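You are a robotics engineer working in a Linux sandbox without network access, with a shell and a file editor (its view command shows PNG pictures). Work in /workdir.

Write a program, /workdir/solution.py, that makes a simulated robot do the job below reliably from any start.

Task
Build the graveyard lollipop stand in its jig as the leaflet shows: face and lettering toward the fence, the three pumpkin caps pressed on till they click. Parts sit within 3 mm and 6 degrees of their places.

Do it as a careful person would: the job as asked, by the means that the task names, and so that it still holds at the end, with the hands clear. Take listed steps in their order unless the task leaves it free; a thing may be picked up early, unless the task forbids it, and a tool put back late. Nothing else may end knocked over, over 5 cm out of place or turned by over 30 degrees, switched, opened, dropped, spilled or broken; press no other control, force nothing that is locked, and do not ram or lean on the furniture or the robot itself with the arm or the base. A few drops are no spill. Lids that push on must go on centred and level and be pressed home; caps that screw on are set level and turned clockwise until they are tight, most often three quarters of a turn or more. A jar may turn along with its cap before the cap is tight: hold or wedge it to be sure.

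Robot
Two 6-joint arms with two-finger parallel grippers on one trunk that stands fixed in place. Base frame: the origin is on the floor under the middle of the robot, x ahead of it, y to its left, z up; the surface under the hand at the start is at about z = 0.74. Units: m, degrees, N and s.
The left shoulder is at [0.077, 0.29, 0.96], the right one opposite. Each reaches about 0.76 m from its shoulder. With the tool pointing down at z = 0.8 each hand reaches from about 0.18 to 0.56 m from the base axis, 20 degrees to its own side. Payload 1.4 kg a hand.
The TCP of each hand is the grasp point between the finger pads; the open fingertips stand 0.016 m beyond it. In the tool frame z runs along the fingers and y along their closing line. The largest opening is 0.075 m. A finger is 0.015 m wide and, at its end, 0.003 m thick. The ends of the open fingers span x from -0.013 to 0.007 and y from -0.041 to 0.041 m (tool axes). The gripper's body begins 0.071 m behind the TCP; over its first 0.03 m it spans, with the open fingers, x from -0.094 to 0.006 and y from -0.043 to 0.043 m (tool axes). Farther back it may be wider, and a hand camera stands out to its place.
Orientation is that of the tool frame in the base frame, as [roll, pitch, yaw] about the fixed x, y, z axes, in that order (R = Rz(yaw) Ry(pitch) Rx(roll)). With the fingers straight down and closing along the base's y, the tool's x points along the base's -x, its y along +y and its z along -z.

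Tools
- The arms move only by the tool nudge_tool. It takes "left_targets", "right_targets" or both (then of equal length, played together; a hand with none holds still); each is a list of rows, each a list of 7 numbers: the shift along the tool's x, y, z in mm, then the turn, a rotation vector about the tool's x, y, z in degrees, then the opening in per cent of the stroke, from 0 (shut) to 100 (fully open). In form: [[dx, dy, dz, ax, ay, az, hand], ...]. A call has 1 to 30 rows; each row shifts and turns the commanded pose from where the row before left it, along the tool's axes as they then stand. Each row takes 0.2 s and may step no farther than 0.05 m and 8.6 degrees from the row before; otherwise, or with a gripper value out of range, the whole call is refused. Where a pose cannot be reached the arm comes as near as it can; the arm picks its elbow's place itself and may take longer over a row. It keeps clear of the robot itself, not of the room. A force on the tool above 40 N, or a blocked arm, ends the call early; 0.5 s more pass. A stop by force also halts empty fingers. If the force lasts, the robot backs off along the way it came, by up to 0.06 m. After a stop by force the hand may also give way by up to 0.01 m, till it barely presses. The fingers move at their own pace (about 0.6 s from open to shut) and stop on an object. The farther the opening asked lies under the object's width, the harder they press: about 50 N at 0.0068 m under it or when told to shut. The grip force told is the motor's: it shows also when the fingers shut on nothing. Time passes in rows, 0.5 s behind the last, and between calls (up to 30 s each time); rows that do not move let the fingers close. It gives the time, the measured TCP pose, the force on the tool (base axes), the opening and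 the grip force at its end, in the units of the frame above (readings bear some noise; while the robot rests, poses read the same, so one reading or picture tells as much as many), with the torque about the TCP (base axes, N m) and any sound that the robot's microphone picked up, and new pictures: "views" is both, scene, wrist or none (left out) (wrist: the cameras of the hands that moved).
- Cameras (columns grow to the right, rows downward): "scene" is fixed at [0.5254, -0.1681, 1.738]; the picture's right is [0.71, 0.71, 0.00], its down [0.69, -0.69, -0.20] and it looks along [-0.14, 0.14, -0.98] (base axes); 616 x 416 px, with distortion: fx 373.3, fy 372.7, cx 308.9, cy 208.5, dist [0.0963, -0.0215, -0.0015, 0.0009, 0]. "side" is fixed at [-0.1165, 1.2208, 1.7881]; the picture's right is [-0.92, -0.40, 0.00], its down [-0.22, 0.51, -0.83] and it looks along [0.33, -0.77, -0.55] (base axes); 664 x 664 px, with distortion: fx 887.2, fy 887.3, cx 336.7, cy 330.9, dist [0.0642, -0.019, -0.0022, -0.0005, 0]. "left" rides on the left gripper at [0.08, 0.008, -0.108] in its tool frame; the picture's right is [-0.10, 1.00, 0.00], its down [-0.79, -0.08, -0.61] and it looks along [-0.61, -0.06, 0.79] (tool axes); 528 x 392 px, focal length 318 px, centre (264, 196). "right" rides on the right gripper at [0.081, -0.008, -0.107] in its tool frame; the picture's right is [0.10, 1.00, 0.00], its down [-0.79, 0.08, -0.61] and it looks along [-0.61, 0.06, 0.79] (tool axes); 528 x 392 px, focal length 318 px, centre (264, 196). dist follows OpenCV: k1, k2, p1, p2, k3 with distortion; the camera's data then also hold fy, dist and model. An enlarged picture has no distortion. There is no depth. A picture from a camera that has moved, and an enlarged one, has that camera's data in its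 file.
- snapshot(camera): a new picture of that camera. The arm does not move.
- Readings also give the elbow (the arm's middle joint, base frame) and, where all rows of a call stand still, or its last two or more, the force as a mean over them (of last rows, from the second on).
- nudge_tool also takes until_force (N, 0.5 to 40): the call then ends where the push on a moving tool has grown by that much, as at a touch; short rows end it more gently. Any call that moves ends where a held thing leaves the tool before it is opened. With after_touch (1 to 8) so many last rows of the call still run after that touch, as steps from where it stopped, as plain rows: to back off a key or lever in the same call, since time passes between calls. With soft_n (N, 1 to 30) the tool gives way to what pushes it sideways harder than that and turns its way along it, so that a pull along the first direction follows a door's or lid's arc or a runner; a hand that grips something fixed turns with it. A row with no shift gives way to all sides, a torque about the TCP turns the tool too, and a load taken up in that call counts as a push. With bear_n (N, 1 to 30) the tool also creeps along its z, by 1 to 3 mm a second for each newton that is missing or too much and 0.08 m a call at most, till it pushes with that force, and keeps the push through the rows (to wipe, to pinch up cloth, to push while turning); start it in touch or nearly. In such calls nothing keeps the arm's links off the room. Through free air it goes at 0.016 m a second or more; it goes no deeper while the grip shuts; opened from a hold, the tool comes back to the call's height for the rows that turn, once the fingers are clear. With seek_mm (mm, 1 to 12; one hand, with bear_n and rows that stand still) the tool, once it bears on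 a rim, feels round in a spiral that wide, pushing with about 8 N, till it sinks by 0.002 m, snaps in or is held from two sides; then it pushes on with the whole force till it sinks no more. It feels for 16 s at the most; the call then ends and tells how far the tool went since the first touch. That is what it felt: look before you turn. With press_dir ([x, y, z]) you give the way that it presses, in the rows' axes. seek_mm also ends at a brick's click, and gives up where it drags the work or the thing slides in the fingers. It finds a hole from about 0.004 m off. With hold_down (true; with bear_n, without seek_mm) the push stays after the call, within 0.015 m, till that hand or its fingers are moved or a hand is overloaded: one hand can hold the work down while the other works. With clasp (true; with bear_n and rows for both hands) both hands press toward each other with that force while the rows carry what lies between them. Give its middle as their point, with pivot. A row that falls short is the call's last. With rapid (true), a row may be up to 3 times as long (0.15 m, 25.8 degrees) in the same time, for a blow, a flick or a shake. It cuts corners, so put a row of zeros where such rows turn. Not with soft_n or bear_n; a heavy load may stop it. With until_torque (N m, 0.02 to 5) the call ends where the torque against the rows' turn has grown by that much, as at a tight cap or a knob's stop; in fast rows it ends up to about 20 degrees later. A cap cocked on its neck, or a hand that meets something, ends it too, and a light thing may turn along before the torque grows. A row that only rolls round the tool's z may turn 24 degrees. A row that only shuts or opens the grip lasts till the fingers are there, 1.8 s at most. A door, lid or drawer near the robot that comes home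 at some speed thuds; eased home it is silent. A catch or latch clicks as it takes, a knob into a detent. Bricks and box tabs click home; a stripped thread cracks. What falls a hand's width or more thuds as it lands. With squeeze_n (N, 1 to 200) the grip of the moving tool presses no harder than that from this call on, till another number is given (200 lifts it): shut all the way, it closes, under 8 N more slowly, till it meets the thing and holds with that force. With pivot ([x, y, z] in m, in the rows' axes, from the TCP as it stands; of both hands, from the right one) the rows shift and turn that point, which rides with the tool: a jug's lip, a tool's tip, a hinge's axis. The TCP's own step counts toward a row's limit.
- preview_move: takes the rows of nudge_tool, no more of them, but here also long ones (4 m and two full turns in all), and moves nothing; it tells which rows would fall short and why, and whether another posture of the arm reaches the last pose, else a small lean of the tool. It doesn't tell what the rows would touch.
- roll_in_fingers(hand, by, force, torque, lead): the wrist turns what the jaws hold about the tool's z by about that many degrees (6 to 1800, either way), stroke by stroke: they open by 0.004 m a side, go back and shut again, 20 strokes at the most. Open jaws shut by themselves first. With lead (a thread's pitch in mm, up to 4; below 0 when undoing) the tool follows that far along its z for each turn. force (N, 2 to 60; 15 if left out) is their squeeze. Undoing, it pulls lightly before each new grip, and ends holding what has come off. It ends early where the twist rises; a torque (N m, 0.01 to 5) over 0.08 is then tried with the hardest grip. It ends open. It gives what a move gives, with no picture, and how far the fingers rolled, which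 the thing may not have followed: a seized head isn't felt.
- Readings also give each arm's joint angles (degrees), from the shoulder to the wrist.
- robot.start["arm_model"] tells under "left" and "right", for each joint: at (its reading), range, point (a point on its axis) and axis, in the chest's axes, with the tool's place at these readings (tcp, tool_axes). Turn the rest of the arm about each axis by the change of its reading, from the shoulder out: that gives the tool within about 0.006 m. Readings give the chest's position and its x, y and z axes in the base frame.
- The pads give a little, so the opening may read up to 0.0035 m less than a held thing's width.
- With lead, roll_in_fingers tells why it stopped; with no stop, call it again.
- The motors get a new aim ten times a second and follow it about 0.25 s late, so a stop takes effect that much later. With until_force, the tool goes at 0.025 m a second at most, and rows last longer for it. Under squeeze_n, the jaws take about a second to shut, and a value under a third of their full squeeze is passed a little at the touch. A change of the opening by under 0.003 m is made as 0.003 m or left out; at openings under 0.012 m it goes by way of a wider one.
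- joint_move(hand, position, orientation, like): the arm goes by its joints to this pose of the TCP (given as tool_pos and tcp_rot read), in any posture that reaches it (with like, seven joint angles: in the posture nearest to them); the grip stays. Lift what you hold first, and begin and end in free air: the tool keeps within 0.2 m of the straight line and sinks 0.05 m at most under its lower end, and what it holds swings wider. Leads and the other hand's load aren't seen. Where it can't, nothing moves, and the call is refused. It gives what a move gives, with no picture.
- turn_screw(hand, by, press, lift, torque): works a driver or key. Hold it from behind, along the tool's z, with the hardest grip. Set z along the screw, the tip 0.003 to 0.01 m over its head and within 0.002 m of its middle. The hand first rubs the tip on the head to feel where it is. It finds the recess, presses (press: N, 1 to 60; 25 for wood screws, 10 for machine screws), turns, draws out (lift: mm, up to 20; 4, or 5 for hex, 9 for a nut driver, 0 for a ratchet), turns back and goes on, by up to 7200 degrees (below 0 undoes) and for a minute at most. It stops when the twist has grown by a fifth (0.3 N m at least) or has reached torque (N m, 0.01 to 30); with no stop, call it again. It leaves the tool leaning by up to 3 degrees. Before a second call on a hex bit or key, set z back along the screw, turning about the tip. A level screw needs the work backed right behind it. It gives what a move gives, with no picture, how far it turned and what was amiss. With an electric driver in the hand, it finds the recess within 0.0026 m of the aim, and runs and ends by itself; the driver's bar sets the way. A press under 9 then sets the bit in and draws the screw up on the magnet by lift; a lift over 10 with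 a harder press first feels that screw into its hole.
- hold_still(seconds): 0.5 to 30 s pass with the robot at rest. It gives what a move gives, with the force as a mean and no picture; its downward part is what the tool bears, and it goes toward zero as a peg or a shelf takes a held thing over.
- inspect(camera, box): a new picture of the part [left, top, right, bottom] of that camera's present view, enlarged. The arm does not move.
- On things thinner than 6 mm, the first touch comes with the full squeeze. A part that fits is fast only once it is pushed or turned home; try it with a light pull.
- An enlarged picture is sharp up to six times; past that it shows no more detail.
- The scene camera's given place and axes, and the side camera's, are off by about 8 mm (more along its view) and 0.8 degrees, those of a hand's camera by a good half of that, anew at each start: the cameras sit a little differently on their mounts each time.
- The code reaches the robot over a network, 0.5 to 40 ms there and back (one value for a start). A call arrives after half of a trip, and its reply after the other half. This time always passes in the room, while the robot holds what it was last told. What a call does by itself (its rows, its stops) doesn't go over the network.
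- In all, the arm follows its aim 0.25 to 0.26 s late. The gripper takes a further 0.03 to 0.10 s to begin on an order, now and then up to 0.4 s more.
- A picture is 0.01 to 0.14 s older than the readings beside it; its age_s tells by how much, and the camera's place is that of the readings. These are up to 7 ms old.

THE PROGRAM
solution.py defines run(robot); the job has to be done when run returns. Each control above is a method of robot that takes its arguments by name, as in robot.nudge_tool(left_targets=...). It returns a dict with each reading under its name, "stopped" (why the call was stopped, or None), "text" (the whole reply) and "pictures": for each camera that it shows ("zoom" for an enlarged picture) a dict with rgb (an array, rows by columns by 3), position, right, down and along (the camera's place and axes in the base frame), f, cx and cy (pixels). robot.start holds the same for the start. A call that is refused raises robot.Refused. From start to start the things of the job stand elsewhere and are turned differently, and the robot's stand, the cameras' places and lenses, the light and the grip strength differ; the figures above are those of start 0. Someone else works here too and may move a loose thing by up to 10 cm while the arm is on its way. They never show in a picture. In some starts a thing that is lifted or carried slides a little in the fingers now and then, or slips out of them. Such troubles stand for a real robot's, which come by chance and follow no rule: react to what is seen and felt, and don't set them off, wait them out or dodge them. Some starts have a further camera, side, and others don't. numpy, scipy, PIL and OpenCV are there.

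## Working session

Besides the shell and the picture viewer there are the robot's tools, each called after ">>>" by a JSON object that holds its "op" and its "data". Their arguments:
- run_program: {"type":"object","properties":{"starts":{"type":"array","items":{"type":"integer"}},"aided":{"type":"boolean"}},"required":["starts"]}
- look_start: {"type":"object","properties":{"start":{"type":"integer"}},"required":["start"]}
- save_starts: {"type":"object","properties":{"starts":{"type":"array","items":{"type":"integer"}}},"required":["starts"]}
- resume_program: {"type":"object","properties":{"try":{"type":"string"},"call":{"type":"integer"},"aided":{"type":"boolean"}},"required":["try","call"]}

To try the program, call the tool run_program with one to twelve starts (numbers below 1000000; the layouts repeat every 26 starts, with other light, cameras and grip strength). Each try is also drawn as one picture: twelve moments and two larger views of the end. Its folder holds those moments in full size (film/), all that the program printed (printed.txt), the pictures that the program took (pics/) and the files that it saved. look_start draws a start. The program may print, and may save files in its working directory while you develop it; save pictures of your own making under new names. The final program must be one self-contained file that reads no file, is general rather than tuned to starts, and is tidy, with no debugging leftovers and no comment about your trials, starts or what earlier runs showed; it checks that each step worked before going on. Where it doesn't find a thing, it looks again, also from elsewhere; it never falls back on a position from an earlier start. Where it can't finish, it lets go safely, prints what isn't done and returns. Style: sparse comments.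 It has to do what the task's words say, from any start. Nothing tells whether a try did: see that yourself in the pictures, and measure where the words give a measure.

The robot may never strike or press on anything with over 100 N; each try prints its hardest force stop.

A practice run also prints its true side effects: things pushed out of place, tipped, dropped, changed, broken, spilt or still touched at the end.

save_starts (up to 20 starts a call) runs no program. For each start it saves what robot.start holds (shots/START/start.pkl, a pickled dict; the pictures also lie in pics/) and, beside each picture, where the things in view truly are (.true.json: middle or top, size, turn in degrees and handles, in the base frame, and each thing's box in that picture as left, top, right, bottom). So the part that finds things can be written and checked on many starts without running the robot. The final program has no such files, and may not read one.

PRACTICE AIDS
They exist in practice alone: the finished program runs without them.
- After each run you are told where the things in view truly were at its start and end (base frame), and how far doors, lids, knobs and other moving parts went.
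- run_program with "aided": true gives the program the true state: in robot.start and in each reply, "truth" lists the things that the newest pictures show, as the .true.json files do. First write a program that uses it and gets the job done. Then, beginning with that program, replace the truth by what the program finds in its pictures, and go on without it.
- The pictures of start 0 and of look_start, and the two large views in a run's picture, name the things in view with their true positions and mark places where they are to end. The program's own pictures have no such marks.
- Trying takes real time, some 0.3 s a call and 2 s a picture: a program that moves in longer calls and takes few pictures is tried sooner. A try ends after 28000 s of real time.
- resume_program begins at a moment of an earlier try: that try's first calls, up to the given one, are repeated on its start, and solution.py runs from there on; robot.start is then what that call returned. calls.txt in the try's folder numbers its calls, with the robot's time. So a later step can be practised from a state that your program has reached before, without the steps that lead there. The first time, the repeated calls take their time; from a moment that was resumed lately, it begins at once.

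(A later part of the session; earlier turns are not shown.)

```bash
cd /workdir && ls && ls runs | tail -20 && cat src/70_plan.py
```

```text
__pycache__
build.sh
dev
final.sh
pics
runs
shots
solution.py
src
start0
050_start25
050_start47
051_start264
051_start267
051_start274
051_start275
051_start278
051_start279
052_start520
052_start521
052_start522
052_start525
052_start529
052_start539
053_start523
053_start526
053_start528
053_start530
053_start532
053_start533
# ------------------------------------------------------------------- grips

APPROACH, LIFT, HOVER = 0.045, 0.022, 0.004
PICK_PLAY, RELEASE_PLAY = 0.014, 0.008
HANDS_APART = 0.003
# From roomy to tight: how much wider than the part the fingers come, and the least gap to other things.
FITS = (PICK_PLAY, 2.5 * MM), (0.009, 0.5 * MM), (0.006, -1.5 * MM), (0.006, -3.5 * MM)
ROUND = np.arange(0, 360, 15)


def flat(edges, faces, spare):
    """Pinches on a flat part.

    They go across its edges (z, width, cost), onto its faces (y, z, cost) or, for want of better,
    across its edges elsewhere (y, z, direction, width).
    """
    return ([((0, 0, z), rz(90), width, cost) for z, width, cost in edges]
            + [((0, side * y, z), rz(0), 9, cost) for y, z, cost in faces for side in {1, 1 - 2 * bool(y)}]
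            + [((0, side * y, z), rx(side * direction) @ rz(90), width, 1.4)
               for y, z, direction, width in spare for side in {1, 1 - 2 * bool(y)}])


ON_TAB = 0, -9.5, 0, 24
ON_BRANCHES = (35, 77, -28, 7), (24.5, 61.5, -60, 9.5), (25, 114, -14, 6.5)

# Per kind: pinches (middle, frame whose x is the closing line, width, cost) and the turns that leave it the same.
PINCHES = {
    'pegged': (flat([(120, 58, 0.8), (121, 22, 0.6), (28, 27, 0.2)], [(24, 108, 0.6), (33, 72, 0.6), (0, 35, 0)],
                    [ON_TAB, *ON_BRANCHES]), (0, 180)),
    'forked': (flat([(120, 58, 0.8), (120, 18, 0.6), (73, 25, 0.6)],
                    [(24, 108, 0.3), (33, 72, 0.3), (0, 125, 0.3), (9, 25, 0.3)],
                    [(0, 20, 0, 27), (0, 38, 0, 26.5), *ON_BRANCHES]), (0, 180)),
    'ghost': (flat([(67, 36, 0.2), (71, 36, 0.3), (15, 43, 0.3)], [(0, 75, 0.1), (11, 15, 0.1)],
                   [ON_TAB, (8, 61.5, -45, 58.5)])
              + [((0, 0, 71), rx(-skew) @ rz(90 - skew), 37, 0.3 + skew / 40) for skew in (4, 8, 12)], (0,)),
    'round': (flat([(24, 44, 0), (33, 44, 0.2)], [(0, 48, 0.1), (12, 25, 0.1)],
                   [ON_TAB, (0, 8, 0, 44), (5.5, 28.5, -60, 66)]), (0,)),
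    'pointed': (flat([(25, 44, 0), (35, 44, 0.2)], [(0, 52, 0.1), (12, 25, 0.1)],
                     [ON_TAB, (0, 8, 0, 44), (0, 21.5, -44, 62.3), (0, 21.5, 44, 62.3)]), (0,)),
    'cross': (flat([(64, 16, 0.3), (49, 44, 0.1), (26, 16, 0)], [(0, 62, 0.1), (14, 49, 0.1)],
                   [ON_TAB, (0, 4, 0, 36), (18, 49, 90, 14), (2, 28, -54, 68.5)]), (0,)),
    'post': ([((0, 0, z), rz(0), width, cost)
              for z, width, cost in ((12, 15, 0), (17, 15, 0.1), (33, 8, 0.5), (-8, 9.6, 0.7))], ROUND),
    'rail': ([((0, y, 4.5), axes, width, abs(y) / 80 + cost) for y in (0, 25, 50, 75, 95, 115)
              for axes, width, cost in ((rz(0), 20, 0), (ry(90), 9, 0.4))], (0, 180)),
    'cap': ([((0, 0, 9), rz(0), 24, 0), ((0, 0, 12), rz(0), 24, 0.2)], ROUND),
}
for colour in STICK_HOLES:
    PINCHES[colour] = ([((0, 0, 90), ry(lean), 26, 0.3 + lean / 100) for lean in (0, 25, 50)]
                       + [((0, 0, z), rz(0), 4, 0.9 - z / 100) for z in (15, 30, 45, 57)], ROUND)

# Round parts may also be pinched askew: stretch of the axis, width, cost, and whether the part then swings into line.
STRETCHES = {'post': [(5, 21, 15, 0, True), (33, 35, 8, 4, True)], 'cap': [(8, 11, 24, 0, True)],
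             **{colour: [(6, 66, 4, 0, True), (89.5, 89.5, 26, 0, False)] for colour in STICK_HOLES}}


class Grip:
    """A hand's hold on a part: the tool's pose in the part's frame, and how much wider the fingers come."""

    def __init__(self, arm, pose, width, play=PICK_PLAY, settled=None):
        self.arm, self.pose, self.width, self.play = arm, pose, width, play
        self.settled = pose if settled is None else settled


@functools.lru_cache(None)
def pinches_for(kind):
    """Tool poses in the part's frame (by pinch and turn), widths and costs."""
    pinches, turns = PINCHES[kind]
    flip, about, depth = grid((0, 180) if len(turns) < 3 else (0,), np.arange(0, 360, 10), (2.0, 7.0, 11.0, 13.0))
    poses = np.concatenate([frame(None, np.array(middle) * MM) @ axes @ rx(about) @ rz(flip - 90) @ shift(z=-depth * MM)
                            for middle, axes, _, _ in pinches])
    widths = np.repeat([pinch[2] * MM for pinch in pinches], len(depth))
    costs = np.concatenate([pinch[3] + 0.008 * (depth - 2) ** 2 + 0.6 * (depth > 12) for pinch in pinches])
    part = [Thing(kind, np.eye(4))]
    good = gap_to_things(hand_at(poses, widths), HAND[:, 3], part) > -0.8 * MM
    for back in (0, 0.012, 0.025, APPROACH):
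        good &= gap_to_things(hand_at(poses @ shift(z=-back), widths + RELEASE_PLAY), HAND[:, 3], part) > 2.5 * MM
    return rz(turns) @ poses[good, None], widths[good], costs[good]


def closing_bearing(tools):
    return np.arctan2(tools[..., 1, 1], tools[..., 0, 1]) / DEG


def crowding(gap, least):
    return np.where(gap > least, 2.0 * np.exp(-np.abs(gap - least) / (4 * MM)), np.inf)


def reach_costs(arm, tools, widths, things, rise, play, least=2.5 * MM):
    """Cost of each tool pose, with the way in along the fingers and the way up."""
    size = tools.shape[:-2]
    tools, widths = tools.reshape(-1, 4, 4), np.broadcast_to(widths, size).ravel()
    alive = np.arange(len(tools))
    strain, gap = np.zeros(len(tools)), np.full(len(tools), FAR)
    stations = [(0, 0, play), (0, APPROACH, play), (0, 0.015, play), (0, 0.03, play)]
    stations += [(h, 0, 0) for h in np.linspace(rise, 0, int(rise / 0.02) + 1, endpoint=False)]
    postures = []
    for up, back, _ in stations:
        q = np.full((len(tools), 6), np.nan)
        q[alive] = arm.inverse(shift(z=up) @ tools[alive] @ shift(z=-back))
        strain[alive] = np.maximum(strain[alive], arm.strain(q[alive]))
        alive = alive[np.isfinite(strain[alive])]
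        postures.append(q)
    for q, (_, _, extra) in zip(postures, stations):
        X = arm_at(arm, q[alive], np.minimum(widths[alive] + extra, WIDE))
        gap[alive] = np.minimum(gap[alive], gap_to_room(X, RADII, things))
        alive = alive[gap[alive] > least]
    return (strain + crowding(gap, least)).reshape(size)


def pick_costs(arm, kind, pose, things, lift=LIFT, among=slice(None), fit=FITS[0]):
    """Cost, by pinch and turn, of taking a part that lies at the pose."""
    poses, widths, costs = (values[among] for values in pinches_for(kind))
    return reach_costs(arm, pose @ poses, widths[:, None], things, lift, *fit) + costs[:, None]


def held_costs(arm, poses, things, rise):
    """Cost of putting the held part at each of the poses."""
    return reach_costs(arm, poses @ inv(arm.grip), arm.span, things, rise, RELEASE_PLAY, -1.5 * MM)


def shunned(arm, poses, spurned):
    """Cost of grips that come from the same side as ones that have failed."""
    return sum(1.5 * (failed.arm is arm) * (angle(poses[..., :3, 2], failed.pose[:3, 2]) < 15) for failed in spurned)


def easiest_grip(rig, part, things, spurned=(), fit=FITS[0]):
    """The cost and grip of the easiest way to take a part, whatever is to come after."""
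    poses, widths, _ = pinches_for(part.kind)
    costs = np.array([pick_costs(arm, part.kind, part.pose, things, fit=fit) + shunned(arm, poses, spurned)
                      for arm in rig.arms])
    hand, k, turn = np.unravel_index(costs.argmin(), costs.shape)
    return costs.min(), Grip(rig.arms[hand], poses[k, turn], widths[k], fit[0])


def stretched_grip(rig, part):
    """The best of all pinches, however skew or tight, on a round part that is hard to get at; or None."""
    things, axis, least, best = rig.loose(part), part.pose[:3, 2], 18.0, None
    for arm, (first, last, width, risk, swings) in itertools.product(rig.arms, STRETCHES.get(part.kind, ())):
        toward = part.pose[:3, 3] - mount(arm.hand)
        bearing = np.arctan2(toward[1], toward[0]) / DEG
        # Yaw, tilt and roll; then, in mm, the spot on the axis, where it lies between the pads, and the play.
        low = np.array([bearing - 60, 0, -130, first, -2, -3, 4, 6])
        high = np.array([bearing + 60, 80, 130, last, 3.5, 3, 13.5, 30])
        x = RNG.uniform(low, high, (20000, 8))
        for spread in (0.08, 0.06, 0.04, 0.03, 0.02, 0.015, 0.01, 0.01, 0.005, 0):
            tools = tool_pose(*x[:, :3].T)
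            tools[:, :3, 3] = apply(part.pose, x[:, 3:4] * MM * UP)
            tools = tools @ shift(*-x[:, 4:7].T * MM)
            closing = tools[:, :3, 1]
            skew = np.abs(90 - angle(closing, axis))
            # The fingers shove the part along the bench, and so toward the edge of their pads, before they hold it.
            shove = closing * (1, 1, 0) if axis[2] > 0.7 else np.cross(axis, [UP])
            shove = np.einsum('nij,ni->nj', tools[:, :3, :3], shove)
            drift = 2 * np.abs(shove / np.maximum(np.abs(shove[:, 1:2]), 0.1))
            q = arm.inverse(np.array([tools, tools @ shift(z=-0.012), tools @ shift(z=-0.035), shift(z=LIFT) @ tools]))
            cost = (arm.strain(q).max(0) + swings * (skew / 25) ** 2
                    + np.exp((x[:, 6] + drift[:, 2] - 13) / 2) + np.exp((x[:, 4] + drift[:, 0] - 4) / 1.5))
            keep = np.flatnonzero(cost < 9)[:1500]
            if not len(keep):
                break
            X = arm_at(arm, q[:, keep], (width + x[keep, 7]) * MM)
            room = np.min([gap_to_things(each, RADII, things) for each in X], 0)
            room = np.minimum(room, (X[..., 2] - RADII).min((0, 2)) - TABLE_Z + 3.5 * MM)
            own = np.min([gap_to_things(each, RADII, [part]) for each in X[:3]], 0)
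            cost = risk + cost[keep] + 2 * np.exp(1.3 - room / (1.5 * MM)) + 2 * np.exp(1.7 - own / (1.8 * MM))
            order = keep[np.argsort(cost)[:25]]
            k = order[0]
            if cost.min() < least:
                R = frame((inv(tools[k]) @ part.pose)[:3, :3])
                R = swing(R[:3, 2], R[:3, 2] * (1, 1 - swings, 1)) @ R
                held = shift(x[k, 4] * MM, 0, x[k, 6] * MM) @ R @ shift(z=-x[k, 3] * MM)
                least, best = cost.min(), Grip(arm, inv(part.pose) @ tools[k], width * MM, x[k, 7] * MM, inv(held))
            x = np.repeat(x[order], 20, 0)
            x = np.clip(x + RNG.normal(0, spread, x.shape) * (high - low), low, high)
    print('      stretched', round(least, 1))  # dev
    return best


def hands_gap(old, new):
    """Gap between the hands as one takes over from the other."""
    back = shift(z=-np.array([0, 0.012, 0.025, APPROACH]))
    r = HAND[:, 3]
    coming = hand_at(new.pose @ back, min(new.width + new.play, WIDE))
    going = hand_at(old.pose @ back, old.width + RELEASE_PLAY)
    return min(gap_to_spheres(coming, r, hand_at(old.pose, old.width), r).min(),
               gap_to_spheres(going, r, hand_at(new.pose, new.width), r).min())


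class Planner:
    """Chooses how a part gets from where it is to a step's place: by one hand, or passed between them."""

    PASSING = 2.0

    def __init__(self, rig, part, step):
        self.rig, self.part = rig, part
        self.rise = step.rise + 2 * HOVER
        self.turns = rz(PINCHES[part.kind][1])
        self.target = step.goal(rig.base.pose)
        self.poses, self.widths, self.costs = pinches_for(part.kind)
        self.things = rig.loose(part)
        tools = self.target @ self.poses
        self.placing = {arm: (reach_costs(arm, tools, self.widths[:, None], self.things, self.rise, RELEASE_PLAY)
                              + self.drawback(arm, tools)).min(1) + 2 * self.costs for arm in rig.arms}
        self.easy = {arm: self.easy_poses(arm) for arm in rig.arms}

    def drawback(self, arm, tools):
        """Cost of placing the part with these tool poses, beyond that of reaching them.

        A stretched arm aims badly, a leaning hand gives way as it presses a cap on, and from skew fingers a
        lollipop tips into a corner of its hole.
        """
        bend = np.nan_to_num(arm.about_read(arm.inverse(tools))[..., 2]) - STRAIGHT
        cost = 3 * np.exp(-((bend - 7) / 9) ** 2)
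        if self.part.kind in STICK_HOLES:
            return cost + 1.2 * np.abs(np.sin(2 * closing_bearing(inv(self.target) @ tools) * DEG)) - 0.5
        return cost + (self.part.kind == 'cap') * (angle(tools[..., :3, 2], -UP) / 28) ** 2

    def direct(self, arm):
        """Cost of placing the part as it is held, and the part's best turn for it."""
        turns = self.turns @ rz(-closing_bearing(inv(arm.grip))) if self.part.kind in STICK_HOLES else self.turns
        poses = self.target @ turns
        costs = held_costs(arm, poses, self.things, self.rise) + self.drawback(arm, poses @ inv(arm.grip))
        return costs.min(), turns[costs.argmin()]

    def easy_poses(self, arm, count=6000):
        """Easy tool poses between the arms."""
        yaw, tilt, roll = RNG.uniform((-20, -10, -180), (130, 110, 180), (count, 3)).T
        tools = tool_pose(SIDE[arm.hand] * yaw, tilt, roll)
        tools[:, :3, 3] = RNG.uniform((0.28, -0.12, 0.88), (0.5, 0.12, 1.02), (count, 3))
        return tools[arm.strain(arm.inverse(tools)) < 0.3]

    def meeting(self, old, new):
        """Cost of passing the part from one grip to another, and the giver's tool pose for it."""
        gap = hands_gap(old, new)
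        if gap < HANDS_APART:
            return np.inf, None
        giver, taker = old.arm, new.arm
        gives = self.easy[giver]
        takes = gives @ inv(old.pose) @ new.pose
        cost = taker.strain(taker.inverse(takes)) + 3 * (gives[:, 2, 3] - 0.88)
        for k in np.argsort(cost)[:8]:
            if cost[k] > 1.5:
                break
            back = shift(z=-np.array([0, APPROACH]))
            qg, qt = giver.inverse(gives[k] @ back), taker.inverse(takes[k] @ back)
            strain = giver.strain(qg).max() + taker.strain(qt).max()
            if strain < 1.5:
                G, T = arm_at(giver, qg, old.width), arm_at(taker, qt, WIDE)
                skin = apply(gives[k] @ inv(old.pose), SKINS[self.part.kind])[None]
                limbs = slice(len(HAND), None)
                room = min(gap_to_room(np.vstack([G, T]), RADII, self.things).min(),
                           gap_to_room(skin, np.zeros(skin.shape[1]), self.things)[0],
                           gap_to_spheres(G[:, limbs], RADII[limbs], T[0], RADII).min(),
                           gap_to_spheres(T[:, limbs], RADII[limbs], G[0], RADII).min())
                if room > 0.02:
                    return self.PASSING + strain + 1.5 * np.exp(-(gap - HANDS_APART) / (6 * MM)), gives[k]
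        return np.inf, None

    def passes(self, old, costs, bound, most=3, patience=150):
        """The best ways to pass the part into a grip of the other hand: (cost, grip, giver's pose)."""
        facing = self.poses[..., :3, 2] @ old.pose[:3, 2]
        spacing = norm(self.poses[..., :3, 3] - old.pose[:3, 3], axis=-1)
        guess = costs[:, None] + 0.7 * (facing + 0.4) ** 2 + np.exp(-spacing / 0.03) + RNG.uniform(0, 0.5, facing.shape)
        found = []
        for flat_index in np.argsort(guess, axis=None)[:patience]:
            k, turn = np.unravel_index(flat_index, guess.shape)
            if not costs[k] + self.PASSING < bound:
                continue
            new = Grip(self.rig.other(old.arm), self.poses[k, turn], self.widths[k])
            cost, pose = self.meeting(old, new)
            if np.isfinite(cost):
                found.append((cost + costs[k], new, pose))
                if len(found) == most:
                    break
        return sorted(found, key=lambda way: way[0])

    def onward(self, grip, bound=np.inf, twice=True):
        """The cheapest pass on the way from a grip to the place, or None."""
        ways = self.passes(grip, self.placing[self.rig.other(grip.arm)], bound)
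        bound = min([bound] + [way[0] for way in ways])
        rest = self.placing[grip.arm].min() + self.PASSING
        if twice and rest + self.PASSING < bound:
            for cost, middle, pose in self.passes(grip, self.costs, bound - rest, 6, 300):
                then = self.passes(middle, self.placing[grip.arm], bound - cost, 2, 80)
                if then:
                    ways.append((cost + then[0][0], middle, pose))
        return min(ways, key=lambda way: way[0], default=None)

    def pick(self, lift=LIFT, spurned=(), goal=None, fit=FITS[0]):
        """The cost and the first grip (or None) of the best way; with a goal, of one that gets there without a pass."""
        least, best, starts = np.inf, None, []
        for arm in self.rig.arms:
            costs = pick_costs(arm, self.part.kind, self.part.pose, self.things, lift, fit=fit)
            if goal is not None:
                costs = np.maximum(costs, pick_costs(arm, self.part.kind, goal, self.things, lift, fit=fit))
                costs += self.drawback(arm, goal @ self.poses)
            costs += shunned(arm, self.poses, spurned)
            for k in np.flatnonzero(np.isfinite(costs.min(1))):
                cost, grip = costs[k].min(), Grip(arm, self.poses[k, costs[k].argmin()], self.widths[k], fit[0])
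                starts.append((cost, grip))
                if cost + self.placing[arm][k] < least:
                    least, best = cost + self.placing[arm][k], grip
        starts.sort(key=lambda start: start[0])
        for twice in (False, True) if goal is None else ():
            tried = []
            for cost, grip in starts:
                if len(tried) > (3 if twice else 10) or cost + self.PASSING > least:
                    break
                if not any(old.arm is grip.arm and norm(twist(inv(old.pose) @ grip.pose) * (20, 20, 20, 1, 1, 1)) < 0.45
                           for old in tried):
                    tried.append(grip)
                    way = self.onward(grip, least - cost, twice)
                    if way and cost + way[0] < least:
                        least, best = cost + way[0], grip
        return least, best

    def free_spots(self, count=4):
        """Roomy spots on the bench before the base."""
        x, y = grid(np.arange(-0.29, -0.14, 0.015), np.arange(-0.2, 0.33, 0.015))
        X = apply(self.rig.base.pose, np.c_[x, y, 0 * x]) * (1, 1, 0) + TABLE_Z * UP
        X = X[X[:, 0] > 0.24]
        size = self.part.shape.radius
        cost = 2 * norm(X[:, :2] - (0.33, 0), axis=1)
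        for margin in (0.0, 0.025, 0.05):
            cost += 2 * (1 - gap_to_things(X[:, None], np.array([size + margin]), self.things) / FAR)
        spots = []
        for k in np.argsort(cost):
            if cost[k] < cost.min() + 2.5 and all(norm(X[k] - spot) > 0.05 for spot in spots):
                spots.append(X[k])
        return spots[:count]

    def ways_to_rest(self, arm, rests):
        """Cost, pose and height of release for the held part at the free spots, turned as in the rests."""
        options = []
        for spot, turn in itertools.product(self.free_spots(), rests):
            rest = rested(self.part.kind, turn)
            rest = shift(*-apply(rest, self.part.shape.middle)[:2]) @ rest
            yaws = np.arange(0, 360, 20) if turn is not UPRIGHT or len(self.turns) < 3 else np.zeros(1)
            for drop in (0.0,) if turn is UPRIGHT else (0.0, 0.012, 0.03):
                poses = (frame(None, spot + drop * UP) @ rz(yaws) @ rest)[:, None] @ self.turns
                costs = held_costs(arm, poses, self.things, LIFT) + 80 * drop + 2 * (turn is not rests[0])
                options += [(row.min(), each[row.argmin()], drop) for row, each in zip(costs, poses)
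                            if np.isfinite(row.min())]
        return options

    def resting_place(self, arm):
        """Where to let go of the held part so that it can be taken up well from there; or None."""
        kind = self.part.kind
        stable = [turn for turn in LOOKS[kind][2] if turn is not UPRIGHT or kind not in RACK_PLACES]
        as_held = tool_pose(0, *grid((0, 25), (0, 90, 180, 270))) @ frame(arm.grip[:3, :3])
        options = self.ways_to_rest(arm, stable)
        for lean in (70, 50, 25):
            options = options or self.ways_to_rest(arm, ry([lean, -lean, 180 - lean, lean - 180]))
        options = options or self.ways_to_rest(arm, as_held)
        least, best = np.inf, None
        for cost, pose, drop in sorted(options, key=lambda option: option[0])[:30]:
            then = 6.0
            for hand, placing in self.placing.items():
                among = np.argsort(placing)[:np.isfinite(placing).sum()]
                among = among[::len(among) // 70 + 1]
                picking = pick_costs(hand, kind, shift(z=-drop) @ pose, self.things, among=among).min(1)
                then = (picking + placing[among]).min(initial=then)
            if cost + then < least:
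                least, best = cost + then, pose
        return best
```

```bash
cd /workdir && cat src/80_job.py
```

```text
# ---------------------------------------------------------------- handling

GENTLE, SQUEEZE, SNATCH = 3, 40, 200
SEATING, PRESSES = 4, (10, 17, 23, 29, 34)
LETTERING = {'round': (26, 50), 'pointed': (26, 50), 'cross': (43, 55), 'ghost': (55, 81)}


def surround(part, pad=0.012):
    return apply(part.pose, box_points(part.shape.low - pad, part.shape.high + pad))


def skin_of(part):
    return apply(part.pose, SKINS[part.kind][::4])


def faces_back(part, views, blockers):
    """Whether the views show the part's lettering, or its blank side, the other way round than its pose has it."""
    y, z = np.meshgrid(np.arange(-15, 15, 0.5), np.arange(*LETTERING[part.kind], 0.5))
    most, wrong = 900 if part.racked else 400, False
    for view in views:
        origin = view.eye.pose[:3, 3]
        side = np.sign(apply(inv(part.pose), origin)[0])
        X = apply(part.pose, np.stack([4.5 * side + 0 * y, y, z], -1) * MM)
        uv = view.project(X)
        area = cv2.contourArea(uv[[0, 0, -1, -1], [0, -1, -1, 0]].astype(np.float32))
        covered = hidden(origin, X[::4, ::4].reshape(-1, 3), [*blockers, *view.eye.blockers]).mean()
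        if area > most and view.shows(uv).all() and covered < 0.05:
            strokes = cv2.morphologyEx(sample(view.logs, uv).mean(2), cv2.MORPH_BLACKHAT, np.ones((17, 17), np.uint8))
            darkness = np.percentile(strokes, 92)
            most, wrong = area, darkness < 0.16 if side < 0 else darkness > 0.25
            print('      strokes', part.kind, side, round(area), np.percentile(strokes, 92))  # dev
    return wrong


class Hands:
    """Looking at parts, and taking, passing, setting down and inserting them."""

    def __init__(self, rig, survey):
        self.rig, self.survey = rig, survey

    # Seeing

    def views_of(self, arm, X):
        """The hand camera's picture, and an enlarged one of the points X."""
        view = self.rig.look(arm)
        close = self.rig.enlarge(arm.hand, view, X)
        return [view, close] if close else [view]

    def base_views(self, arm, X):
        """Views whose camera pose is corrected by what they show of the base."""
        rig, views = self.rig, self.views_of(arm, X)
        sight(views[0].eye, rig.base.shape, rig.base.pose, views, rig.blockers(rig.base))
        return views

    def vantage(self, arm, X, distances, unlike=(), but=(), elevation=45, keep_off=()):
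        """A posture whose camera sees the points X well, from another side than the directions unlike."""
        rig, other, middle = self.rig, self.rig.other(arm), X.mean(0)
        q = np.vstack([rig.vantages(arm, middle, span, count, (-25, 75))
                       for span, count in ((distances, 2500), ((distances[1], 0.5), 800))])
        lenses = (arm.forward(q) @ arm.lens)[:, :3, 3]
        rays = unit(lenses - middle)
        cost = (arm.strain(q) + ((angle(rays, UP) - 90 + elevation) / 30) ** 2 + 7 * norm(lenses - middle, axis=1)
                + 0.7 * norm((q - arm.q) * LEVER, axis=1))
        for ray in unlike:
            cost += 3 * (rays @ unit(ray)) ** 4
        free = []
        for batch in np.array_split(np.argsort(cost), len(q) // 200 + 1):
            batch = batch[rig.clearance(arm, q[batch], WIDE, apart=0.015) > 0.015]
            for posture in keep_off:
                batch = batch[gap_to_spheres(*arm.spheres(q[batch], WIDE), *other.spheres(posture)) > 0.02]
            free += list(batch)
            if len(free) > 100:
                break
        if not free:
            raise Trouble('no place to look from')
        spheres = arm_at(other, keep_off[0] if len(keep_off) else other.q, other.width)
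        blockers = rig.blockers(*but)
        return q[min(free[:150], key=lambda k: cost[k] + 6 * (shaded(lenses[k], X, spheres, RADII)
                                                             | hidden(lenses[k], X, blockers)).mean())]

    def watch(self, arm, *where, **how):
        self.rig.set_opening(arm, WIDE)
        self.rig.move(arm, self.vantage(arm, *where, **how))

    def nearer_arm(self, point):
        return min(self.rig.arms, key=lambda arm: norm(point - mount(arm.hand)))

    def fit(self, part, guess, views, least=0.5):
        """Sets a resting part's pose from the views if they show it."""
        fit = Fit(part.shape, guess, views, self.rig.blockers(part))
        if fit.support < least or fit.points < 25:
            return None
        part.put(fit.pose)
        return fit

    def expect(self, part, guess, views, least=0.5):
        if not self.fit(part, guess, views, least):
            part.lost = True
            raise Trouble(f'the {part.kind} is not where it was')

    def resting(self, part, mm, turn):
        return Guess(part.pose, (mm, mm, 2.0), (2, 2, turn), frame(None, apply(part.pose, part.shape.middle)))

    def seated(self, part):
        return Guess(part.pose, (1, 1, 1), (3, 3, 1.5), part.pose)

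    def examine(self, part, in_place=False):
        """Looks at a resting part from two sides and settles how it lies. Returns the views."""
        rig, kind, skin = self.rig, part.kind, skin_of(part)
        arm, at = self.nearer_arm(skin.mean(0)), apply(part.pose, anchor(kind))
        views, wide, poses, blockers = [], [], [part.pose], rig.blockers(part)
        for elevation in (58, 40):
            self.watch(arm, skin, (0.2, 0.3), [view.eye.pose[:3, 3] - skin.mean(0) for view in wide], [part], elevation)
            new = self.views_of(arm, surround(part, 0.035 if part.evidence else 0.02))
            views, wide = views + new, wide + new[:1]
        if part.evidence:
            evidence = [Evidence(kind, view, self.survey.solids(part)) for view in wide]
            found = tumbled_poses(kind, apply(part.pose, facets(kind)[0].mean(0)), [part.evidence, *evidence])[0]
            poses += found + [pose @ rz(180) for pose in found if kind == 'ghost']
        if not (part.racked or in_place):
            x, y = grid(*[np.arange(-0.02, 0.0201, 0.002)] * 2)
            supports = self.survey.supports()
            spots = at + np.c_[x, y, 0 * x]
            spots[:, 2] = ground_level(spots, supports)
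            if kind == 'rail':
                spots = np.vstack([spots, spots * (1, 1, 0) + part.pose[2, 3] * UP])
            found = likely_poses(part, views[0], spots, blockers, LOOKS[kind][2], count=4)
            poses += [draped(kind, pose, supports) for pose in found]
        fit = best_fit(part, poses, views, blockers, (4, 4, 2), (4, 4, 4))
        if not fit:
            part.lost = True
            self.survey.phantoms += [] if in_place else [(kind, at)]
            raise Trouble(f'the {kind} is not where it seemed to be')
        part.put(fit.pose)
        if kind in LETTERING and faces_back(part, views, blockers):
            part.put(part.pose @ rz(180))
        return views

    def find_held(self, arm, views):
        """Measures how the part sits in the fingers, where it may have slid."""
        self.check_hold(arm)
        part, pose, best = arm.held, arm.held.pose, None
        for mm, degrees, particles in ((1.5, 2.5, 1500), (5, 8, 1500), (10, 20, 3000), (12, 45, 8000)):
            guess = Guess(pose, (mm, 1.5, mm), (2 + degrees / 4, degrees, 2 + degrees / 4), arm.pose)
            blockers = self.rig.blockers(part)
            fit = Fit(part.shape, guess, views, blockers, search(part.shape, guess, views, blockers, particles))
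            if fit.points >= 25 and fit.support > (best.support + 0.04 if best else 0.45):
                best = fit
            if best and best.support > 0.76 - degrees / 100:
                break
        if not best:
            raise Trouble(f'the {part.kind} is not to be made out in the hand')
        part.pose, arm.grip = best.pose, inv(arm.pose) @ best.pose

    def check_hold(self, arm):
        if arm.width < max(min(0.4 * arm.span, arm.span - 0.0035), 0.0008):
            part, arm.held = arm.held, None
            part.lost = part.slipped = True
            raise Trouble(f'the {part.kind} has slipped out')

    # Taking and letting go

    def pick(self, part, grip, views, lift=LIFT):
        """Takes a part that has been examined in the views."""
        close = self.stand_off(part, grip)
        self.expect(part, self.resting(part, 3, 2), close, 0.4)
        self.expect(part, self.resting(part, 2, 2), views + close)
        self.close_in(part, grip)
        rig, arm = self.rig, grip.arm
        for _ in range(3 * arm.stretched):
            seen = self.fit(part, self.resting(part, 1.5, 1), self.own_views(arm, part), 0.7)
            if not seen or rig.miss(arm, part.pose @ grip.pose) < 1.5 * MM:
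                break
            rig.settle(arm, part.pose @ grip.pose, 0.8 * MM, 2, fade=1.2)
        self.take(part, grip)
        if lift:
            rig.line(arm, shift(z=lift) @ arm.pose, 0.005)
            self.check_hold(arm)

    def stand_off(self, part, grip):
        """Brings the hand before its grip and returns its views."""
        rig, arm = self.rig, grip.arm
        q = arm.inverse(part.pose @ grip.pose @ shift(z=-APPROACH))
        if not np.isfinite(q).all():
            raise Trouble(f'the {part.kind} is out of reach')
        roomy = rig.clearance(arm, q[None], WIDE, apart=0 if rig.other(arm).held else -1)[0] > 0.008
        rig.set_opening(arm, WIDE if roomy else grip.width + grip.play)
        rig.move(arm, q)
        return self.own_views(arm, part)

    def own_views(self, arm, part):
        """Views whose camera pose is taken as read, so that the part is placed relative to the hand."""
        views = self.views_of(arm, surround(part, 0.006))
        views[0].eye.guess = Guess(views[0].eye.pose)
        return views

    def close_in(self, part, grip):
        rig, arm, tool = self.rig, grip.arm, part.pose @ grip.pose
        rig.set_opening(arm, grip.width + grip.play)
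        rig.settle(arm, tool @ shift(z=-APPROACH), 3 * MM, 1)
        rig.settle(arm, tool @ shift(z=-0.02), 1.0 * MM, 2)
        rig.settle(arm, tool, 0.8 * MM, 2, fade=1.2)

    def take(self, part, grip):
        rig, arm, tool = self.rig, grip.arm, part.pose @ grip.pose
        off = twist(inv(tool) @ arm.pose) * (1, 0, 1, 0, 1, 0)
        askew, there = grip.settled is not grip.pose, rig.miss(arm, tool) < 0.008
        if there:
            # Skew fingers tip the part, so they must have it before it can fall.
            rig.shut(arm, (SNATCH, SQUEEZE) if askew else (SQUEEZE,))
        self.trace('shut', off[:3], arm.pose, tool, arm)  # dev
        if not (there and max(grip.width - 0.0045, 0.001) < arm.width < grip.width + (0.009 if askew else 0.003)):
            self.let_go(arm, grip.width + grip.play)
            raise Trouble(f'no proper hold of the {part.kind}')
        giver = rig.other(arm)
        arm.held, arm.grip, arm.span = part, inv(grip.settled @ motion(off)), grip.width
        part.racked, part.handled, part.evidence = False, True, None
        if giver.held:
            giver.held = None
            self.let_go(giver, giver.span + RELEASE_PLAY)
        else:
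            part.past = self.survey.latest, part.pose
        part.put(arm.pose @ arm.grip)

    def let_go(self, arm, opening, loaded=True):
        """Takes the load off the fingers, opens them and draws back along them."""
        rig = self.rig
        if loaded:
            rig.line(arm, arm.pose)
        tool, arm.held = arm.pose, None
        rig.set_opening(arm, opening + 0.002)
        rig.settle(arm, tool, 1.5 * MM, 1, fade=1.0)
        rig.line(arm, arm.reachable(tool @ shift(z=-np.linspace(0, APPROACH, 7)))[-1], 0.006)

    def show(self, arm, pose):
        """Holds the part before the other hand's camera and measures the grip. Returns the views."""
        part, watcher = arm.held, self.rig.other(arm)
        self.rig.move(arm, arm.inverse(pose))
        self.check_hold(arm)
        skin = skin_of(part)
        self.watch(watcher, skin, (0.18, 0.26), [(arm.pose @ arm.lens)[:3, 3] - skin.mean(0)], [part], 35)
        views = self.views_of(arm, surround(part)) + self.views_of(watcher, surround(part))
        self.find_held(arm, views)
        return views

    def present(self, arm, planner):
        """Shows the part in an easy pose that is near the hand's own."""
        poses = planner.easy[arm]
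        poses = poses[np.argsort(norm(twist(inv(arm.pose) @ poses) * (3, 3, 3, 1, 1, 1), axis=1))[:40]]
        room = self.rig.clearance(arm, arm.inverse(poses), apart=-1)
        self.show(arm, poses[np.minimum(room, 0.02).argmax()])

    def hand_over(self, grip, pose):
        """Passes the part into the grip, unless it has slid too far for that. Returns the arm that holds it."""
        giver = self.rig.other(grip.arm)
        part, before = giver.held, giver.grip
        views = self.show(giver, pose)
        if hands_gap(giver.hold(), grip) < 0 or norm(twist(inv(before) @ giver.grip)[3:]) > 8 * DEG:
            return giver
        before = giver.grip
        close = self.stand_off(part, grip)
        self.find_held(giver, close)
        if norm(twist(inv(before) @ giver.grip) * (1, 1, 1, 0.04, 0.04, 0.04)) > 0.006:
            return giver
        self.find_held(giver, views + close)
        self.close_in(part, grip)
        self.take(part, grip)
        return grip.arm

    def set_down(self, arm, planner):
        """Puts the held part on a free piece of the bench."""
        rig, part = self.rig, arm.held
        pose = planner.resting_place(arm)
        if pose is None:
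            raise Trouble(f'nowhere to put the {part.kind} down')
        tool = pose @ inv(arm.grip)
        rig.move(arm, arm.inverse(shift(z=LIFT) @ tool))
        self.check_hold(arm)
        rig.settle(arm, shift(z=0.004) @ tool)
        rig.line(arm, shift(z=-0.003) @ tool, 0.0015, fade=0.6)
        self.trace('down', 0, part.pose, pose, arm)  # dev
        self.let_go(arm, arm.span + RELEASE_PLAY)
        part.put(shift(z=TABLE_Z - apply(pose, np.vstack(part.shape.corners))[:, 2].min()) @ pose)

    # Inserting

    def mouth(self, step, goal):
        """Points round the spot where the part enters."""
        shape = SHAPES[step.kind]
        half = np.array([0.008, 0.112 if step.kind == 'rail' else min(shape.high[1], 0.016)])
        z = step.rise + shape.low[2]
        return apply(goal, box_points((*-half, z + 0.001), (*half, z + 0.02)))

    def stereo(self, step, X, earlier=()):
        """Both hands' views of the points X, tied to the base and to the parts that the step builds on."""
        views = [*earlier, *(view for arm in self.rig.arms for view in self.base_views(arm, X))]
        for under in step.on:
            fit = self.fit(under.part, self.seated(under.part), views)
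            if fit and len(step.on) == 1:
                for eye, pose in fit.eyes.items():
                    eye.guess = Guess(pose, 0.3, 0.03)
        return views

    def attend(self, arm, step, goal, anew=False):
        """Sets the other hand to watch the spot where the held part enters, out of this arm's way."""
        watcher = self.rig.other(arm)
        tools = goal @ shift(z=np.array([step.rise + HOVER, step.rise / 2, 0])) @ inv(arm.grip)
        keep_off = arm.inverse(np.concatenate([tools, tools[-1:] @ shift(z=-APPROACH)]))
        if np.isnan(keep_off[2]).any():
            raise Trouble(f'the place of the {step.kind} is out of reach')
        pushes = np.linspace(0, PRESSES[-1] if step.kind == 'cap' else 2 * SEATING, 5)[1:, None]
        keep_off = np.vstack([keep_off, keep_off[2] + pushes * arm.lean(keep_off[2], goal[:3, 3])])
        X, skin = self.mouth(step, goal), SKINS[step.kind]
        foot = skin[skin[:, 2] < skin[:, 2].min() + 0.016][::3]
        if step.kind in STICK_HOLES:
            foot = np.stack(grid((-6, 0, 6), (-6, 0, 6), np.arange(0, 70, 12)), 1) * MM
        foot = apply(goal @ shift(z=step.rise + HOVER), foot)
        lenses = [tools[0] @ arm.lens] + [watcher.pose @ watcher.lens] * anew
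        self.watch(watcher, np.vstack([X, foot]), (0.18, 0.32), [lens[:3, 3] - X.mean(0) for lens in lenses],
                   [arm.held], 40, keep_off[np.isfinite(keep_off).all(1)])

    def insert(self, arm, step, turn):
        """Lines the held part up over its place and lowers it; tells whether it went home."""
        rig, part = self.rig, arm.held

        def goal():
            return step.goal(rig.base.pose) @ turn

        def tool(height):
            return goal() @ shift(z=height) @ inv(arm.grip)

        q = arm.inverse(np.array([tool(step.rise + height) for height in (0.016, 0.008)]))
        if np.isnan(q).any(1).all():
            raise Trouble(f'the place of the {part.kind} is out of reach')
        rig.move(arm, q[np.isnan(q).any(1).argmin()])
        self.check_hold(arm)
        X = self.mouth(step, goal())
        tip = np.array([0, 0, part.shape.low[2]])
        self.attend(arm, step, goal())
        for missed, radius in enumerate((1.5, 2.5, 3.5, 4.5)):
            for _ in range(5):
                before, earlier = arm.grip, []
                if missed:
                    earlier = self.base_views(rig.other(arm), X)
                    self.attend(arm, step, goal(), anew=True)
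                if rig.miss(arm, tool(step.rise)) > 0.05:
                    return False
                self.find_held(arm, self.stereo(step, X, earlier))
                slid = norm(twist(inv(before) @ arm.grip) * (1, 1, 1, 0.04, 0.04, 0.04)) > 0.003
                if slid and np.isinf(held_costs(arm, goal()[None], rig.loose(), step.rise + HOVER)[0]):
                    return False
                off = apply(inv(goal()) @ part.pose, tip) - tip
                self.trace('hover', off, part.pose, goal(), arm)  # dev
                if norm(off[:2]) < 1.4 * MM and off[2] < step.rise + 2 * HOVER:
                    break
                rig.settle(arm, tool(step.rise + HOVER), 0.4 * MM)
            if self.lower(arm, step, goal(), radius * MM):
                return True
            rig.line(arm, tool(step.rise + HOVER), 0.004)
            rig.settle(arm, tool(step.rise + HOVER))
        raise Trouble(f'the {part.kind} does not go in')

    def lower(self, arm, step, goal, radius):
        """Lowers the held part along the goal's axis, circling where it catches; tells whether it is down."""
        rig, part = self.rig, arm.held

        def height():
            return (inv(goal) @ part.pose)[2, 3]

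        def tool(level):
            return goal @ shift(z=level) @ inv(arm.grip)

        catches = 0
        rig.clicked = False
        while catches < 3:
            before = height()
            level = max(before - 0.009, -0.005)
            rig.line(arm, tool(level), 0.0015, fade=0.4)
            self.trace('lower', level, part.pose, goal, arm)  # dev
            if height() < (0.005 if step.kind == 'cap' else 0.0015):
                break
            if height() > before - 0.002:
                caught = height()
                self.circle(arm, tool(caught), radius, 0.007 + 0.003 * catches)
                self.trace('circle', caught, part.pose, goal, arm)  # dev
                catches += 1 if height() < caught - 0.002 else 2
        if step.kind == 'cap' and height() < step.rise - 0.002:
            self.press_home(arm, step)
            return True
        return height() < 0.004 and (inv(goal) @ self.push(arm, SEATING))[2, 3] < 0.003

    def circle(self, arm, tool, radius, sink):
        """A spiral out and back about the tool pose, under a downward push that is spent after sinking so far."""
        t = np.linspace(0, 1, 56)
        r, a = radius * np.interp(t, (0, 0.8, 1), (0.2, 1, 0)), t * 14 * np.pi
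        path = arm.inverse(shift(r * np.cos(a), r * np.sin(a)) @ tool)
        if np.isnan(path).any():
            raise Trouble('out of reach')
        lean = arm.lean(arm.q, apply(arm.held.pose, (0, 0, arm.held.shape.low[2])))
        lean *= sink / (arm.pose[2, 3] - arm.forward(arm.q + lean)[2, 3])
        self.rig.follow(arm, path + lean * np.interp(t, (0, 0.05, 0.9, 1), (0.3, 1, 1, 0.3))[:, None], 1.0, 0.4)

    def push(self, arm, force):
        """Pushes the held part straight down and eases off again. Returns the part's pose under the push."""
        q, rows = arm.q, int(force / 3) + 2
        ramp = np.linspace(0, force, rows + 1)[1:, None]
        with contextlib.suppress(Trouble):
            self.rig.follow(arm, q + ramp * arm.lean(q, arm.held.pose[:3, 3]), 0.7, 0.4)
        self.trace('push', force, arm.pose, arm.pose, arm)  # dev
        pushed, eased = arm.held.pose, q + (arm.q - q) * SEATING / force
        self.rig.follow(arm, np.linspace(arm.commanded, eased, rows // 2 + 2)[1:], 0.7, 0.8)
        return pushed

    def press_home(self, arm, step):
        for force in PRESSES:
            if not self.rig.clicked:
                self.push(arm, force)
        step.clicked |= self.rig.clicked

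    def plumb(self, arm, step):
        """Stands a lollipop upright in its hole, where it has play, and lets it come to rest between the fingers."""
        rig, part, ball = self.rig, arm.held, anchor(step.kind)
        for moves_left in (3, 2, 1, 0):
            self.find_held(arm, self.stereo(step, surround(part, 0.004)))
            top, goal = apply(part.pose, ball), apply(step.goal(rig.base.pose), ball + MM * UP)
            self.trace('plumb', top - goal, part.pose, step.goal(rig.base.pose), arm)  # dev
            if norm((top - goal) * (1, 1, 0.3)) < 0.7 * MM or not moves_left:
                break
            rig.line(arm, shift(*goal) @ swing(part.pose[:3, 2], UP) @ shift(*-top) @ arm.pose, 0.001)
        rig.shut(arm, (GENTLE,))
        arm.held = None
        rig.set_opening(arm, arm.width + 0.0032)
        rig.wait(2)
```

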